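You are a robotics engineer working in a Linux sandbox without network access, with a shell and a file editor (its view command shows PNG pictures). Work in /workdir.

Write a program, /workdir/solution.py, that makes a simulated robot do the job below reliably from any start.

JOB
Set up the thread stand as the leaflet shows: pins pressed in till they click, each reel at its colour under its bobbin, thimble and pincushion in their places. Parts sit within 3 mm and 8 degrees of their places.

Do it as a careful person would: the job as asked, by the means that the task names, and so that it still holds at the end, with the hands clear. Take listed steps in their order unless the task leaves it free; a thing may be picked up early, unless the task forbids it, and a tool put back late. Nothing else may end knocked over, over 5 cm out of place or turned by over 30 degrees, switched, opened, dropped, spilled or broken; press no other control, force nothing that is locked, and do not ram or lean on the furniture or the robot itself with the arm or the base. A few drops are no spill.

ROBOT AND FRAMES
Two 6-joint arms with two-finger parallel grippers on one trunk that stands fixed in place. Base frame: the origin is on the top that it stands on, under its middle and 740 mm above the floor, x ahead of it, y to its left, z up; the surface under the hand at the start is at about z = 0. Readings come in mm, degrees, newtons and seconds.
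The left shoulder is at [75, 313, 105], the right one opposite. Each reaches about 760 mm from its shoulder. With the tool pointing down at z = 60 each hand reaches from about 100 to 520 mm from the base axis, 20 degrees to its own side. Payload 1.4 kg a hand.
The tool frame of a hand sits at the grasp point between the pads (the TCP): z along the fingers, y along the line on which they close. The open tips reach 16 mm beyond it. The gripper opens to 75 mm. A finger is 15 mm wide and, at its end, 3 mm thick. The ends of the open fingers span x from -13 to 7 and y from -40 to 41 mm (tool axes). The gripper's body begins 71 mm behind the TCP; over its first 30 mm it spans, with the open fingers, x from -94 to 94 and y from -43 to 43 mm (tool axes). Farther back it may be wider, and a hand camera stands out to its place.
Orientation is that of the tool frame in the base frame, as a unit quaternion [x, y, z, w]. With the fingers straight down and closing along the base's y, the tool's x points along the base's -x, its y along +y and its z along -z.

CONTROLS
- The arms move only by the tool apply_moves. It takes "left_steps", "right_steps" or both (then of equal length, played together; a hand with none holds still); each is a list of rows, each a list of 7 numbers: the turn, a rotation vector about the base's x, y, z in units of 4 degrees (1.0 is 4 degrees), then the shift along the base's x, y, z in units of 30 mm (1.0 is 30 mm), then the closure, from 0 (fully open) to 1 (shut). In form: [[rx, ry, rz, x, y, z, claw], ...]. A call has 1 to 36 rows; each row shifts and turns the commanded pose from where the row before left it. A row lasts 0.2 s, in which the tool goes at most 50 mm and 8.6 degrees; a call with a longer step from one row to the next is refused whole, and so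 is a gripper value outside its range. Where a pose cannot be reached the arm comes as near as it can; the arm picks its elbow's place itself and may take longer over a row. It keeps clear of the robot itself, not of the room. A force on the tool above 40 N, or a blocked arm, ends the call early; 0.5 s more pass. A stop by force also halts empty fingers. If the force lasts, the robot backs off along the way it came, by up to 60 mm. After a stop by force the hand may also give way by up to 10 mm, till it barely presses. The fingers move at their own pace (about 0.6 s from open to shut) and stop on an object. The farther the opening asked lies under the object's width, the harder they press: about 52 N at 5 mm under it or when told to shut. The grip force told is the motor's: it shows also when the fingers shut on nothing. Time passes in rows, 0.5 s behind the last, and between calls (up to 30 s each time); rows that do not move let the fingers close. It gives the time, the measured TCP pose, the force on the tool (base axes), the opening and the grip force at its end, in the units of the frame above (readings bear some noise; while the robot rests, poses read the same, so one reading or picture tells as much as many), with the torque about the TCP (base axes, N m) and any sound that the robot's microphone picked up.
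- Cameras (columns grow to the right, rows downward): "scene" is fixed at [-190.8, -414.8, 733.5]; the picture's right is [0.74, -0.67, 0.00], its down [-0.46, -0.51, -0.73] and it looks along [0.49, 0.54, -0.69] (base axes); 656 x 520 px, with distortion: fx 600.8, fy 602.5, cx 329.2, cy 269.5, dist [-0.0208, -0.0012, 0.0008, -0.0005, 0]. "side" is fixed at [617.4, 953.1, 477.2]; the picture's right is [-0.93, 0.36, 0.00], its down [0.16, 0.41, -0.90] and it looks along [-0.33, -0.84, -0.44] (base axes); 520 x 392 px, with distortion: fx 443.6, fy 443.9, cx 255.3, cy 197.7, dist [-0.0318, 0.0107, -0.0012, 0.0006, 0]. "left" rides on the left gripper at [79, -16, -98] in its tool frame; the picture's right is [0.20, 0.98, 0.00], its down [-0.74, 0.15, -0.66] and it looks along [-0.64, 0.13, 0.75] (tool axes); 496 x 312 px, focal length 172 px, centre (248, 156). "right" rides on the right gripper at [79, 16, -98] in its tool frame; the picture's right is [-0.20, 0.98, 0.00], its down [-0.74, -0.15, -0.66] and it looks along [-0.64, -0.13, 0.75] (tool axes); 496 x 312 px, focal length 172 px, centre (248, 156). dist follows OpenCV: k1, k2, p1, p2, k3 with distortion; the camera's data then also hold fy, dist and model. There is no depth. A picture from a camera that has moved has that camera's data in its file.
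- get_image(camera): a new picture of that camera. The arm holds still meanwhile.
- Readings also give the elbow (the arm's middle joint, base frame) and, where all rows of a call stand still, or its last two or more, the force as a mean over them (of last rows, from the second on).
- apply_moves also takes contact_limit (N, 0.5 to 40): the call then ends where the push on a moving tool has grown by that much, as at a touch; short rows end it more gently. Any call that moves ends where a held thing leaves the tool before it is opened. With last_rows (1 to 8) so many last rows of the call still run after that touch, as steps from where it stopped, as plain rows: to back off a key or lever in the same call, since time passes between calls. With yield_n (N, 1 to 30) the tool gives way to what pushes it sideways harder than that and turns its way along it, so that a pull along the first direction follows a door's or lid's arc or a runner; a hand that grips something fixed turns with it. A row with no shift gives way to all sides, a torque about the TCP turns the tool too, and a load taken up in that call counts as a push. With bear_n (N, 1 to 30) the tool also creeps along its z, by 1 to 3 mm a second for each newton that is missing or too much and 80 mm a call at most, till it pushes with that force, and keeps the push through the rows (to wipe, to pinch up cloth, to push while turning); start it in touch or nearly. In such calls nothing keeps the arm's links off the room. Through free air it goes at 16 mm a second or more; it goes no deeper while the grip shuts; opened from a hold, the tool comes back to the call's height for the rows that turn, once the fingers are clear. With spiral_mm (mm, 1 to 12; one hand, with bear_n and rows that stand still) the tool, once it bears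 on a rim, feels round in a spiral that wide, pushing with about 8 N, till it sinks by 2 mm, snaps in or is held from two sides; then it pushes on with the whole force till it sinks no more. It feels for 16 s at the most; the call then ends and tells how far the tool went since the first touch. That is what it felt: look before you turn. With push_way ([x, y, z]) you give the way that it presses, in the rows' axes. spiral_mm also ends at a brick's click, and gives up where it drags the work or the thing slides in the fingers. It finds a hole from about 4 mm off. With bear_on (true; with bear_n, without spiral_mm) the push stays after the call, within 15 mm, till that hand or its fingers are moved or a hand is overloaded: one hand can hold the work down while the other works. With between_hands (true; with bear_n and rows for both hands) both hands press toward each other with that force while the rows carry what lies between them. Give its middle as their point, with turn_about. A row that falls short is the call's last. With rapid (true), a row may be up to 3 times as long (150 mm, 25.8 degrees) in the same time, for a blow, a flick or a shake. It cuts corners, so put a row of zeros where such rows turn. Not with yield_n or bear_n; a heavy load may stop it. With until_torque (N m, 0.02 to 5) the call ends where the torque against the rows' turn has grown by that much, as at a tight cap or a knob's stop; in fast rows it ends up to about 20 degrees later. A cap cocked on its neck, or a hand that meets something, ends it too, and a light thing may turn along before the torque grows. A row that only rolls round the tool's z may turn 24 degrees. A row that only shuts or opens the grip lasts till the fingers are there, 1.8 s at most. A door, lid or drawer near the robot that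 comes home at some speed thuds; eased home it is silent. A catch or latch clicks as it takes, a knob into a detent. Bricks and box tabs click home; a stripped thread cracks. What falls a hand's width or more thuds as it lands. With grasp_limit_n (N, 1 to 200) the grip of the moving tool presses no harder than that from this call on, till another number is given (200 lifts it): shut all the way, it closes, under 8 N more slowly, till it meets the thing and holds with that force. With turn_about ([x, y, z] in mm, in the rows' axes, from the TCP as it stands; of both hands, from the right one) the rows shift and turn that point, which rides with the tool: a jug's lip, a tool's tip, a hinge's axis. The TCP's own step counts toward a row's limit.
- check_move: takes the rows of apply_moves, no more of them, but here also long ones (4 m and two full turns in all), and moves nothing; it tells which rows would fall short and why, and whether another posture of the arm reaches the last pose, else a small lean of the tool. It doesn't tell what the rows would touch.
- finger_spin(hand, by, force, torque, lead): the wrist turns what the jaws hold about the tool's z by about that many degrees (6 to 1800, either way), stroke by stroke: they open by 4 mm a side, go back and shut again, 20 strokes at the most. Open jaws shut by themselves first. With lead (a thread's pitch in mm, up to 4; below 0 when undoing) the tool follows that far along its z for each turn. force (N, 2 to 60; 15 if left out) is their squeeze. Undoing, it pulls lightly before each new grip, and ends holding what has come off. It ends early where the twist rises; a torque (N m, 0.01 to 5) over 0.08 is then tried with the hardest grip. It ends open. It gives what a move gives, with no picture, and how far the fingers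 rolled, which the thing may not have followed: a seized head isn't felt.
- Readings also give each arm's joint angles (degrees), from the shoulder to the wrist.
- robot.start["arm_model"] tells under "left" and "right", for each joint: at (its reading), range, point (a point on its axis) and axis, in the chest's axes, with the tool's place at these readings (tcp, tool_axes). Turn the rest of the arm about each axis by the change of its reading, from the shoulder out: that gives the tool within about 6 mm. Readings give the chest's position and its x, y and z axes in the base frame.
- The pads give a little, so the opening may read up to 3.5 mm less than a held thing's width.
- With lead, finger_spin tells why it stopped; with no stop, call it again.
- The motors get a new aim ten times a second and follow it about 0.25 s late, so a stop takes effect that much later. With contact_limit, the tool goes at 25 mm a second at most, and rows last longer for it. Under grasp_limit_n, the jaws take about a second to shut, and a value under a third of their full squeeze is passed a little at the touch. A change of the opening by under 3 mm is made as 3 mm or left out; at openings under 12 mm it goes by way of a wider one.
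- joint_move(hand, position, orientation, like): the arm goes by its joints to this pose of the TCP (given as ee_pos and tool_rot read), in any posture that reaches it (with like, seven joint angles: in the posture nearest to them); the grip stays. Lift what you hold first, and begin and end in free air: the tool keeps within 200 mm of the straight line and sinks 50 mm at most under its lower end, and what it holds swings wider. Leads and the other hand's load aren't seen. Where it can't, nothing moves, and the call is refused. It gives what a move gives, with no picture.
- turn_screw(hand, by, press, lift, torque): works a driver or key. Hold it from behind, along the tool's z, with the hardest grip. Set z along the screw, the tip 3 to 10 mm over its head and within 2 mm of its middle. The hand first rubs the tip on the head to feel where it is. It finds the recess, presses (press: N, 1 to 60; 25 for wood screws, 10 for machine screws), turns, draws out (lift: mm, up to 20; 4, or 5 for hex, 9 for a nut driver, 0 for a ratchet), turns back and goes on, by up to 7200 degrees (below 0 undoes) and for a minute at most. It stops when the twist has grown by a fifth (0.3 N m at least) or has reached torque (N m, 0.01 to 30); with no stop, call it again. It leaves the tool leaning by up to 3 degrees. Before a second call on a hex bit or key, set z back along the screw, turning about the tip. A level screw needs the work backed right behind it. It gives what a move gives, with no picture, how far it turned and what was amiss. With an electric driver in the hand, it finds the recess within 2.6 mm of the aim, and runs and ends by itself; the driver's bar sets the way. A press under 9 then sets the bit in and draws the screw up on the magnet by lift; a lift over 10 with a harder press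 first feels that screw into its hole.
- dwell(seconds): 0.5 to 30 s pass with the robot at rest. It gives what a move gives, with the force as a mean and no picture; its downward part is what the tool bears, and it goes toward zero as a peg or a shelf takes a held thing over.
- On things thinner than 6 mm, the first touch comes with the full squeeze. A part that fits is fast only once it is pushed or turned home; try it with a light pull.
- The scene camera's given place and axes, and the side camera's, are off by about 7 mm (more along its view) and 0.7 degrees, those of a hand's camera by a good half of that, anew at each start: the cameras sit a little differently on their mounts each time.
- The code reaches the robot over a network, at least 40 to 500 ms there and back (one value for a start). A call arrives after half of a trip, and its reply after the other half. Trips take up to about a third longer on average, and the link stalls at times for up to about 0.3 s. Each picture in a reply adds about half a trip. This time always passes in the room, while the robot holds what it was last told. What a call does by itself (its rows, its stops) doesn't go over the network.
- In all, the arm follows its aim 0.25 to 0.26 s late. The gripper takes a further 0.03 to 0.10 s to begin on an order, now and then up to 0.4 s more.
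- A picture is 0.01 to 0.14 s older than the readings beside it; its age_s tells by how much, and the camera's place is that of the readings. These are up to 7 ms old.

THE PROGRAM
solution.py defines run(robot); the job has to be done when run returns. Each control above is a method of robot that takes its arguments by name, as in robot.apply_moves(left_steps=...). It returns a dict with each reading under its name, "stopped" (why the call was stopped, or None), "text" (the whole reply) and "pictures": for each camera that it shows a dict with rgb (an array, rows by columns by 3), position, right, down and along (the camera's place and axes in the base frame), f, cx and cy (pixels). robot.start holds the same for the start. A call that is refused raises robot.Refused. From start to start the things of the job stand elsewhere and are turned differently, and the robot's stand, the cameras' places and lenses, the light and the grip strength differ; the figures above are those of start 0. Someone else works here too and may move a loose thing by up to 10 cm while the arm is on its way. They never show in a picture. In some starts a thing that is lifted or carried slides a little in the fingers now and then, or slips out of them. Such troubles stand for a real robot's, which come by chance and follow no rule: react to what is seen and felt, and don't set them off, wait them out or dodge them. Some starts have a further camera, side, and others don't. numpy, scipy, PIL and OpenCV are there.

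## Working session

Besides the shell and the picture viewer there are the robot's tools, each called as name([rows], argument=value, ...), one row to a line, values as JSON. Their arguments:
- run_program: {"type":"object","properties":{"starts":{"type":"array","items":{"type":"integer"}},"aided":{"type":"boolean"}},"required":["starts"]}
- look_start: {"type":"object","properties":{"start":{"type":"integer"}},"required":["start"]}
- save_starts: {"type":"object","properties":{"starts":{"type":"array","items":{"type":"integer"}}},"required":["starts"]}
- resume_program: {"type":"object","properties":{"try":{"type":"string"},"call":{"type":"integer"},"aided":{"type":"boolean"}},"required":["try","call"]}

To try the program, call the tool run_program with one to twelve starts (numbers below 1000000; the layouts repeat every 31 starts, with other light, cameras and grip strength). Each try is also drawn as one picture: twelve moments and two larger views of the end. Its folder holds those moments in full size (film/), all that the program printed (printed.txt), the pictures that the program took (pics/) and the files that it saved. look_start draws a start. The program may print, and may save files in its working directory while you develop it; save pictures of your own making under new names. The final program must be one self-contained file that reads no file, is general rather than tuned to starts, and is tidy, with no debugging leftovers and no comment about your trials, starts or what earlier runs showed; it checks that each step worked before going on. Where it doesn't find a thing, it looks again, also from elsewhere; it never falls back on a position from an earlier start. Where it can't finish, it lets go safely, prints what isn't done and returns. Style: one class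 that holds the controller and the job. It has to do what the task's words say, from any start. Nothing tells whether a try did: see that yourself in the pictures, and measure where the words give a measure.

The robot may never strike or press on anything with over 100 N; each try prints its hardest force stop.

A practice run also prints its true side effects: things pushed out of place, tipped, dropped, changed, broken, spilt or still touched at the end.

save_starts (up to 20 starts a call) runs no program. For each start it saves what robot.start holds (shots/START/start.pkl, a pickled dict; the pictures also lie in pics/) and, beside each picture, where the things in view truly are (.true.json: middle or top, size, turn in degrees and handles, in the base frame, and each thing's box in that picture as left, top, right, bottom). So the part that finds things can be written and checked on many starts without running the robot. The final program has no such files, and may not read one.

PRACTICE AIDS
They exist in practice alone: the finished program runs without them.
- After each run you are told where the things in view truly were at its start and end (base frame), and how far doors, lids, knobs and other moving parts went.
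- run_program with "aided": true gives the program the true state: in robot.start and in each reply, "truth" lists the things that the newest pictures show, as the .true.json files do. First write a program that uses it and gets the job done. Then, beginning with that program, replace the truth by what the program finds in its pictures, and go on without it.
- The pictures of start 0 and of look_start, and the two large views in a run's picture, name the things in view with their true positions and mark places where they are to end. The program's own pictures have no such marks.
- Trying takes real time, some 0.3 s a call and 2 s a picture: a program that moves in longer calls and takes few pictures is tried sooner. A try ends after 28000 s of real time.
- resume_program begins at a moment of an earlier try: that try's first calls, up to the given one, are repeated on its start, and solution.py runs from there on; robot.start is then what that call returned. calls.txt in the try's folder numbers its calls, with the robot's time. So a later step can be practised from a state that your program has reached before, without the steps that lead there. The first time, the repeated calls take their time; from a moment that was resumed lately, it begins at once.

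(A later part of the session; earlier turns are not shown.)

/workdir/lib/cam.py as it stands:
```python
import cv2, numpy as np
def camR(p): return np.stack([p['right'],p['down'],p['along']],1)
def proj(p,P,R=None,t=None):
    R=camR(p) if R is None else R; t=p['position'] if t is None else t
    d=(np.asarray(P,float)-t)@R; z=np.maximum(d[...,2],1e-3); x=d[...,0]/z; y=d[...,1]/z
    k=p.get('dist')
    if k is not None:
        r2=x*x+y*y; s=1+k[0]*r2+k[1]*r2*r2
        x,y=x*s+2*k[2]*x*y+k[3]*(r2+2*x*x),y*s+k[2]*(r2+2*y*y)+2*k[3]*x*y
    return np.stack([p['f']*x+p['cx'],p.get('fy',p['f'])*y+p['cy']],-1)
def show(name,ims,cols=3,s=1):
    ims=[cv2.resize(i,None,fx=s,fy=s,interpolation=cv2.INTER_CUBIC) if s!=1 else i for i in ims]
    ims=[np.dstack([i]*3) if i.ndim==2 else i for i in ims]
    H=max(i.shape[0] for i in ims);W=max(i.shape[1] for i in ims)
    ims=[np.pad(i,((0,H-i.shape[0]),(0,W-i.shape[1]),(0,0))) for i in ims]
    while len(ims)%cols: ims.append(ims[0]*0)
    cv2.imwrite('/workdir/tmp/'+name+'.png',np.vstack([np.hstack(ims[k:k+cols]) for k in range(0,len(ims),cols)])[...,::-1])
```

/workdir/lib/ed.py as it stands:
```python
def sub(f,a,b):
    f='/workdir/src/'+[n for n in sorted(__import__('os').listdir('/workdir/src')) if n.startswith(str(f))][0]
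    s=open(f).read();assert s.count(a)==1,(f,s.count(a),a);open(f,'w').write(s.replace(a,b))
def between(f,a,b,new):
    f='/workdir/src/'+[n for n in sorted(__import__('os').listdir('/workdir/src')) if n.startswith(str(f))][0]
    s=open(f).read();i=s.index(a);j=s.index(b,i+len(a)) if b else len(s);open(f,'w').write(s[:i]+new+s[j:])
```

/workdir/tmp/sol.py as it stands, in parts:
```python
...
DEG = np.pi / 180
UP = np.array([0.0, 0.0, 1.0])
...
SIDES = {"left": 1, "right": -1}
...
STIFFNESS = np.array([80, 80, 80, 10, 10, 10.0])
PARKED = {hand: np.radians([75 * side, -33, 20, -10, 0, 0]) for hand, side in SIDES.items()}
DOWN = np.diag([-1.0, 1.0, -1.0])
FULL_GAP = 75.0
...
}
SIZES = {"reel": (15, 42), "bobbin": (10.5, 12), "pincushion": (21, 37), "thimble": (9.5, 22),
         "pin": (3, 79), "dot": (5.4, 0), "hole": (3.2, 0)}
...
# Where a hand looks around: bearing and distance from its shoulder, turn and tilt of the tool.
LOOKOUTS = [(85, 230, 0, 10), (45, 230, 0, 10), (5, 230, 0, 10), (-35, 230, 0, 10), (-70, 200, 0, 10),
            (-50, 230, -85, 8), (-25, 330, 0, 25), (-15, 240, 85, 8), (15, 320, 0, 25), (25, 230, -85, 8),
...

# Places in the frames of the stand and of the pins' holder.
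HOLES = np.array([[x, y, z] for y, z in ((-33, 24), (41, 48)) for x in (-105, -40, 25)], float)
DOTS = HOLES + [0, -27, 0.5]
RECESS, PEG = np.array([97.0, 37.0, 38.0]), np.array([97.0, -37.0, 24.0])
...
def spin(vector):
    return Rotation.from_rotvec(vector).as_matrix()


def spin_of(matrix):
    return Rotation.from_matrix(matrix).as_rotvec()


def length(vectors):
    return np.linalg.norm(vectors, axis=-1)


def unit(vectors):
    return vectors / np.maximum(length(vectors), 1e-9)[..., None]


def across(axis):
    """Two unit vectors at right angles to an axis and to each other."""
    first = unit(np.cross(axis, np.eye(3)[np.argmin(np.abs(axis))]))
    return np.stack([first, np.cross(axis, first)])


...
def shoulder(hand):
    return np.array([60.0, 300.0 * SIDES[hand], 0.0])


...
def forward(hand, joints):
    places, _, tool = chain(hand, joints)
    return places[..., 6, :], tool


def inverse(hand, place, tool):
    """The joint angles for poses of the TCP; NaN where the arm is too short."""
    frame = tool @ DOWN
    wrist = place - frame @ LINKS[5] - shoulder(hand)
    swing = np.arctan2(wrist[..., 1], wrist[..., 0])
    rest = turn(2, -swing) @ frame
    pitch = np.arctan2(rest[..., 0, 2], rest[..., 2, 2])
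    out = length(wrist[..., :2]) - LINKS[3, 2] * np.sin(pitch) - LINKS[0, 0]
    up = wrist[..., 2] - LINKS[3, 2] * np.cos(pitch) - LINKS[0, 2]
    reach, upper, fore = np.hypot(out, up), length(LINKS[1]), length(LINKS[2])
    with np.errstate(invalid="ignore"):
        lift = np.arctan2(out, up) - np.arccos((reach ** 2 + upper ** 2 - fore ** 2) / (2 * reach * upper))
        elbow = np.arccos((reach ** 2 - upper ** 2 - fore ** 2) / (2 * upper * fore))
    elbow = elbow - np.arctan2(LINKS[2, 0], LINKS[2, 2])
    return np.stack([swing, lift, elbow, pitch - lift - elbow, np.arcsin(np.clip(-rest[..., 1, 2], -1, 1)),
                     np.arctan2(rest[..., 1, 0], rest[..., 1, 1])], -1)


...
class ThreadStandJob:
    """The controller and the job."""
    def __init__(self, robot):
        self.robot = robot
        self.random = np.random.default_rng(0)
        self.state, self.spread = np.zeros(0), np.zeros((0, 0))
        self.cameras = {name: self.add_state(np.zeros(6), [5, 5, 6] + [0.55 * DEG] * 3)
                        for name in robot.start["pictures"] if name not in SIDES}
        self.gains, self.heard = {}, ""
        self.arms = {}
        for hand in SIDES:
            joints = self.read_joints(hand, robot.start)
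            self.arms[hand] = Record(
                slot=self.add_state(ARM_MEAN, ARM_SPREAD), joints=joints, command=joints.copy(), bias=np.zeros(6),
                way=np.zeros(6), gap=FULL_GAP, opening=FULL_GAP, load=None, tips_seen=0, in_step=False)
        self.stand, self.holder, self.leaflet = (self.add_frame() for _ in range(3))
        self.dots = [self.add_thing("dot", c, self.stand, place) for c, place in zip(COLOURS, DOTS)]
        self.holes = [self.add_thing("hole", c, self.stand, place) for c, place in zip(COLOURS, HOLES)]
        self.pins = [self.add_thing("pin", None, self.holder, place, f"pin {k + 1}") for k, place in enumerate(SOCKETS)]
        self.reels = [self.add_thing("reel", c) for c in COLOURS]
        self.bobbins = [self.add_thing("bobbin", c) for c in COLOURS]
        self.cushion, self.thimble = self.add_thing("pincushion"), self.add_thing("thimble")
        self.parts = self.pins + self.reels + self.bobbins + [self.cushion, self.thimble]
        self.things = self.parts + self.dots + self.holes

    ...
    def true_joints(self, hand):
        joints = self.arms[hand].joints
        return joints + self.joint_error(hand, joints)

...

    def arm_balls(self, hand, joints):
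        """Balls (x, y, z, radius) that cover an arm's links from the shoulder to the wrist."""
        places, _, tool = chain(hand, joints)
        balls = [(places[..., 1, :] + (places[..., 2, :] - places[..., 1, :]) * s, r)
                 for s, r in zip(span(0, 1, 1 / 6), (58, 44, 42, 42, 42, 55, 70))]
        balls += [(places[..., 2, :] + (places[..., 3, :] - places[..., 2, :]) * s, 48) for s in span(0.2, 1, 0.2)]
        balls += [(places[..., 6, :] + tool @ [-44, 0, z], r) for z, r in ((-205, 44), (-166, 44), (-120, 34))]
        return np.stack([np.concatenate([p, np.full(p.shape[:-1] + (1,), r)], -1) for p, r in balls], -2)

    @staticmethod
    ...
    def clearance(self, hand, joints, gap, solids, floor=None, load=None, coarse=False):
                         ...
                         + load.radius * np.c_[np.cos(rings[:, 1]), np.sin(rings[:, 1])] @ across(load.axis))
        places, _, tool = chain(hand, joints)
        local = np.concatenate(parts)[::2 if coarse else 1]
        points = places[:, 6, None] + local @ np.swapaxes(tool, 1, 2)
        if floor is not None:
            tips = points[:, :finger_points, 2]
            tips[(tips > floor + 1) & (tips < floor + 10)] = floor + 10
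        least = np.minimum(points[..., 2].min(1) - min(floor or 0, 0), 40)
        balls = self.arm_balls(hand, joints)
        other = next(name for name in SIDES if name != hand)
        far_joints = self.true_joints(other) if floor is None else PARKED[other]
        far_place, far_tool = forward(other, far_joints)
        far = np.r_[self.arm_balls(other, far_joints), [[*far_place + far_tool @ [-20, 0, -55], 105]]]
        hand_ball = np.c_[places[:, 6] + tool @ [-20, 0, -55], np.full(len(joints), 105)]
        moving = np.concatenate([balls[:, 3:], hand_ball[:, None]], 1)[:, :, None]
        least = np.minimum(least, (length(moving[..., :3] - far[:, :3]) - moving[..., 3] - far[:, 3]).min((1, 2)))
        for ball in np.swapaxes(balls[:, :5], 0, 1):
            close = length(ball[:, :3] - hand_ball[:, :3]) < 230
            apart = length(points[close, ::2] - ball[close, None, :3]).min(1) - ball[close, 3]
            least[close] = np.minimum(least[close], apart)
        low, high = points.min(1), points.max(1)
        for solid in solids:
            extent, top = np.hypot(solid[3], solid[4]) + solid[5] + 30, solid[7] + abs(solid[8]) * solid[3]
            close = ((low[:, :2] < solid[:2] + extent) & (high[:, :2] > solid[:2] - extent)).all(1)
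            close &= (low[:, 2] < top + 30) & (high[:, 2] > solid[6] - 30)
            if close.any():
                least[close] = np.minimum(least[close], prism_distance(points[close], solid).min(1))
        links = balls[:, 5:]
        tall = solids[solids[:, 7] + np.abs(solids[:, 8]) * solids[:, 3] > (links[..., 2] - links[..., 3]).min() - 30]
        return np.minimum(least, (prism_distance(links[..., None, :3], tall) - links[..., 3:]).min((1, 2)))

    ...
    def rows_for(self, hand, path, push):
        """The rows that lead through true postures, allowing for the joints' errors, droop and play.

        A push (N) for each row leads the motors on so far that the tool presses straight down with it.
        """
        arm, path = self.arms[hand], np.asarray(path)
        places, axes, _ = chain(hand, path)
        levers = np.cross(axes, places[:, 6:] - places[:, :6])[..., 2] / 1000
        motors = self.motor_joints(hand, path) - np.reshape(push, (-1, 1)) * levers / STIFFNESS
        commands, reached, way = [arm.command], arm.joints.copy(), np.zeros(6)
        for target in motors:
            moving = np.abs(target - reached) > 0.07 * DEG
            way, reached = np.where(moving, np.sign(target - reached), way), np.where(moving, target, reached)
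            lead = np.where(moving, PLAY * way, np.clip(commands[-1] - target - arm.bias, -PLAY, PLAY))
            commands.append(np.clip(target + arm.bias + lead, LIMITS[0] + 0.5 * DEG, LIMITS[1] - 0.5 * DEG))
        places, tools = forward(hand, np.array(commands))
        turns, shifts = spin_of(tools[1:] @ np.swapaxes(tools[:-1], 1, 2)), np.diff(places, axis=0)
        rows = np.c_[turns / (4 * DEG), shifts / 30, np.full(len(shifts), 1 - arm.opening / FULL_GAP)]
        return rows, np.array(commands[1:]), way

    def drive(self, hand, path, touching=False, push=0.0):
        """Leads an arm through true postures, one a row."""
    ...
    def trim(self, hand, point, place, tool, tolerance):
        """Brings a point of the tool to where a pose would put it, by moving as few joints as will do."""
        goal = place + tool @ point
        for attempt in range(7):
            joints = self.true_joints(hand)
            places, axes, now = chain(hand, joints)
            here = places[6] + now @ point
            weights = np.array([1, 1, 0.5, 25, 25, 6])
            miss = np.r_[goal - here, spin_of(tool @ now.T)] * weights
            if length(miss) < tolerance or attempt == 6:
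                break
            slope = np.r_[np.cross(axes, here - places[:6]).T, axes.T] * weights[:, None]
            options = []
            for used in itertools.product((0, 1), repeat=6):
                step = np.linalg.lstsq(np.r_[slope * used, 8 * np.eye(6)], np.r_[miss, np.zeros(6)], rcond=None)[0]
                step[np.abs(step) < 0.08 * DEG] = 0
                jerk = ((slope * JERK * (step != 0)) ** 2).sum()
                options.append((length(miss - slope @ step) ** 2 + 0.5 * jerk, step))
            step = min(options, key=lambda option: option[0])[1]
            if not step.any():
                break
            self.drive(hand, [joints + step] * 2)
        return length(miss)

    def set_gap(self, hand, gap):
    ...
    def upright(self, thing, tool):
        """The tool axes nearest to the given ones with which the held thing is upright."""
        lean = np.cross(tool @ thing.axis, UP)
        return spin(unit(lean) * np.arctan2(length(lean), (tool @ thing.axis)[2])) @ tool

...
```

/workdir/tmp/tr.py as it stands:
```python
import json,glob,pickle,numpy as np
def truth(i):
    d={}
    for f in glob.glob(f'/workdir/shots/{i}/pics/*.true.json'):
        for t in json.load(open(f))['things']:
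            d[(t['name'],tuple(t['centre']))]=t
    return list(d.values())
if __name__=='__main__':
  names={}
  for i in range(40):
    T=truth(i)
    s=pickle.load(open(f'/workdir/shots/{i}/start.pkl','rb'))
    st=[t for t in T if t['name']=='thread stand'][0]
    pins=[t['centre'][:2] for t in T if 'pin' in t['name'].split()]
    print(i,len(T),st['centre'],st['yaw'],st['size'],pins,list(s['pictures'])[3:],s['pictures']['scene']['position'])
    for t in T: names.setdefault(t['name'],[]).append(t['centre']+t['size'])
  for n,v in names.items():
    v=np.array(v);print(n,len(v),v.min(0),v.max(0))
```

```bash
cd /workdir && cp -r src src_bak1 && cat > tmp/ed2.py <<'E'
from ed import *
# ---- head
sub(0,'''PARKED = {hand: np.radians([75 * side, -33, 20, -10, 0, 0]) for hand, side in SIDES.items()}
''','''FOLDED = np.radians([0, -33, 20, -10, 0, 0])
''')
sub(0,'''SIZES = {''','''BARE = {"pin": [("brass", [(2.2, 0), (2.5, 1), (2.5, 14.5)])], "reel": [("white", [(15, 0), (15, 2.3)])]}
SIZES = {''')
between(0,'LOOKOUTS = [','\n\n# Places in','''LOOKOUTS = [(-70, 200, 0, 10), (-50, 230, -85, 8), (-35, 230, 0, 10), (-25, 330, 0, 25), (-15, 240, 85, 8),
            (5, 230, 0, 10), (5, 230, -85, 8), (15, 320, 0, 25), (45, 230, 0, 10), (60, 230, 85, 8), (85, 230, 0, 10)]

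# The directions in which a wall may stand.
BEARINGS = np.array([[np.cos(angle), np.sin(angle), 0] for angle in np.arange(-105, 106, 15) * DEG])''')
sub(0,'''def across(axis):''','''def uprighting(axis):
    """The shortest turns that set axes upright."""
    lean = np.cross(axis, UP)
    return spin(unit(lean) * np.arctan2(length(lean), axis[..., 2])[..., None])


def across(axis):''')
# ---- filter
sub(1,'''        self.stand, self.holder, self.leaflet = (''','''        self.bounds = np.full(len(BEARINGS), -np.inf)
        for hand, arm in self.arms.items():
            self.widen(shoulder(hand), 140)
            self.widen(self.arm_balls(hand, arm.joints)[-1, :3], 125)
        self.stand, self.holder, self.leaflet = (''')
# ---- room
sub(2,'''    def arm_balls(self, hand, joints):
        """Balls (x, y, z, radius) that cover an arm's links from the shoulder to the wrist."""''','''    def widen(self, place, radius):
        """Takes it that no wall comes nearer to a place than a radius."""
        self.bounds = np.maximum(self.bounds, BEARINGS @ place + radius)

    def from_walls(self, balls):
        return (self.bounds - balls[..., :3] @ BEARINGS.T - balls[..., 3:]).min((-1, -2))

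    def parking(self, hand):
        """The folded posture that is swung as far to the arm's own side as there is room for."""
        postures = FOLDED + np.outer([75, 60, 45, 30, 15, 0], [SIDES[hand] * DEG, 0, 0, 0, 0, 0])
        return postures[np.argmax(np.r_[self.from_walls(self.arm_balls(hand, postures[:-1])) > 10, True])]

    @staticmethod
    def arm_balls(hand, joints):
        """Balls (x, y, z, radius) that cover an arm's links from the shoulder on; the last is for the hand."""''')
sub(2,'''((-205, 44), (-166, 44), (-120, 34))]
''','''((-205, 44), (-166, 44), (-120, 34))]
        balls += [(places[..., 6, :] + tool @ [-20, 0, -55], 105)]
''')
between(2,'''        far_joints = self.true_joints(other)''','''        low, high = points.min(1)''','''        far = self.arm_balls(other, self.true_joints(other) if floor is None else self.parking(other))
        apart = length(balls[:, 3:, None, :3] - far[:, :3]) - balls[:, 3:, None, 3] - far[:, 3]
        least = np.min([least, apart[:, :-1].min((1, 2)), self.from_walls(balls)], 0)
        for ball in [*np.swapaxes(balls[:, :5], 0, 1), *np.broadcast_to(far[:, None], (len(far), len(balls), 4))]:
            close = length(ball[:, :3] - balls[:, -1, :3]) < 160 + ball[:, 3]
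            apart = length(points[close, ::2] - ball[close, None, :3]).min(1) - ball[close, 3]
            least[close] = np.minimum(least[close], apart)
''')
sub(2,'links = balls[:, 5:]','links = balls[:, 5:-1]')
sub(3,'balls = self.arm_balls(hand, joints)\n','balls = self.arm_balls(hand, joints)[:-1]\n')
# ---- motion
sub(4,'''        places, tools = forward(hand, np.array(commands))
        turns, shifts = spin_of(tools[1:] @ np.swapaxes(tools[:-1], 1, 2)), np.diff(places, axis=0)
        rows = np.c_[turns / (4 * DEG), shifts / 30, np.full(len(shifts), 1 - arm.opening / FULL_GAP)]
        return rows, np.array(commands[1:]), way
''','''        turns, shifts = steps_between(hand, commands)
        counts = np.maximum(length(turns) / (7.5 * DEG), length(shifts) / 44).astype(int) + 2
        commands = np.concatenate([np.linspace(a, b, n)[1:] for a, b, n in zip(commands, commands[1:], counts)])
        turns, shifts = steps_between(hand, [arm.command, *commands])
        rows = np.c_[turns / (4 * DEG), shifts / 30, np.full(len(shifts), 1 - arm.opening / FULL_GAP)]
        return rows, commands, way
''')
sub(0,'''def inverse(hand, place, tool):''','''def steps_between(hand, postures):
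    """The turns and shifts of the tool from each posture to the next."""
    places, tools = forward(hand, np.array(postures))
    return spin_of(tools[1:] @ np.swapaxes(tools[:-1], 1, 2)), np.diff(places, axis=0)


def inverse(hand, place, tool):''')
sub(4,'''            if length(miss) < tolerance or attempt == 6:
                break
''','''            if length(miss) < tolerance or attempt == 6 or miss[2] < 0 and self.reply[f"{hand}_ft_force"][2] > 3.5:
                break
''')
sub(4,'''            self.drive(hand, [joints + step] * 2)
        return length(miss)
''','''            self.drive(hand, [joints + step] * 2)
''')
E
PYTHONPATH=lib python tmp/ed2.py; python -c "
import sys;sys.path[:0]=['/workdir/lib']
from dev import *
print(forward('right',FOLDED));print(ThreadStandJob.arm_balls('right',FOLDED))"; cat runs/014_start9/printed.txt; grep -n "plan green bobbin" -B3 runs/014_start9/notes.txt | head; python - <<'E'
import sys;sys.path[:0]=['/workdir/lib']
from dev import *
for i in (9,13,25,0):
    print(i,[(t['name'][:12],t['centre'][:2]) for t in truth(i) if min(length(np.array(t['centre'][:2])-c) for c in ([60,300],[60,-300],[0,0]))<130])
E
```

```text
(array([ 214.81, -300.  ,  201.64]), array([[-0.92,  0.  ,  0.39],
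       [ 0.  ,  1.  ,  0.  ],
       [-0.39,  0.  , -0.92]]))
[[  80.   -300.    105.     58.  ]
 [  56.04 -300.    141.9    44.  ]
 [  32.07 -300.    178.8    42.  ]
 [   8.11 -300.    215.7    42.  ]
 [ -15.86 -300.    252.61   42.  ]
 [ -39.82 -300.    289.51   55.  ]
 [ -63.78 -300.    326.41   70.  ]
 [ -18.74 -300.    349.12   48.  ]
 [  26.3  -300.    371.84   48.  ]
 [  71.35 -300.    394.55   48.  ]
 [ 116.39 -300.    417.27   48.  ]
 [ 161.44 -300.    439.98   48.  ]
 [ 175.21 -300.    407.54   44.  ]
 [ 190.45 -300.    371.64   44.  ]
 [ 208.42 -300.    329.29   34.  ]
 [ 211.73 -300.    260.08  105.  ]]
Not done: green bobbin: no hand can take it to its place
Not done: the thimble: the hand has no room at its place
9 [('red wound bo', [111.0, -419.0]), ('green wound ', [111.0, -232.0]), ('steel thimbl', [68.0, 66.0])]
13 [('yellow wound', [144.0, -224.0]), ('green wound ', [101.0, 38.0]), ('blue cotton ', [146.0, 271.0]), ('purple wound', [87.0, -14.0])]
25 [('steel thimbl', [127.0, 255.0])]
0 [('red wound bo', [24.0, -76.0]), ('purple wound', [88.0, 87.0]), ('steel thimbl', [145.0, 373.0])]
```

```bash
cd /workdir && cat runs/014_*/notes.txt | grep placed | awk '{k=($3=="pin")?"pin":$4; print k,$(NF-1),$NF}' | sort | uniq -c; cat runs/014_*/notes.txt | grep -E " take " | awk '{print $3,$4}' | sort | uniq -c;  grep -E "thimble" -A12 runs/014_start2/notes.txt | cut -c1-120 | head -30
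```

```text
     17 bobbin True 0
      5 pin False 0
      4 pin False 1
     21 pin True 0
      3 pincushion True 0
     18 reel True 0
      1 thimble True 0
     86 0 0
     11 0 1
      3 0 2
     16 15.50 0
      1 15.50 1
      3 23 0
     21 29 0
     37 39 0
      7 no hand
#617 plan the thimble 0.24 left [ 0.  0. -1.] [183.94 310.59   0.  ]
#622 take 23 0 [ 0.42  0.37 -0.61]
#624 take 0 0 [ 0.24 -0.09  0.57]
#625 shut 17.00
#627 load ([-1.05 -0.21  0.67 -0.64  0.65  0.05] 0.7301337)
#627 carry 0.14 [-0.71  0.7  -0.01] [ 0.   -0.02 -1.  ]
#630 load ([-0.38 -0.43  0.5  -0.47  0.41  0.13] 0.64329803)
#633 load ([-1.07 -0.65 -0.   -0.25  1.09  0.04] 0.5273313)
#633 hover [0. 0. 0.] [ 0.66 -0.55 17.28] [ 0.46 -0.25 57.29] 2
#634 dab [0.49 0.45 5.59] [1.5, -0.6, 0.4]
#635 down [0.83 0.55 0.85] [0.5, -1.6, 1.1] 
#635 seated [0.83 0.55 0.85] [-0.72  0.7  -0.02] 355.52
#638 placed the thimble True 0
#640 real 985.60 cpu 93.85 MB 427
```

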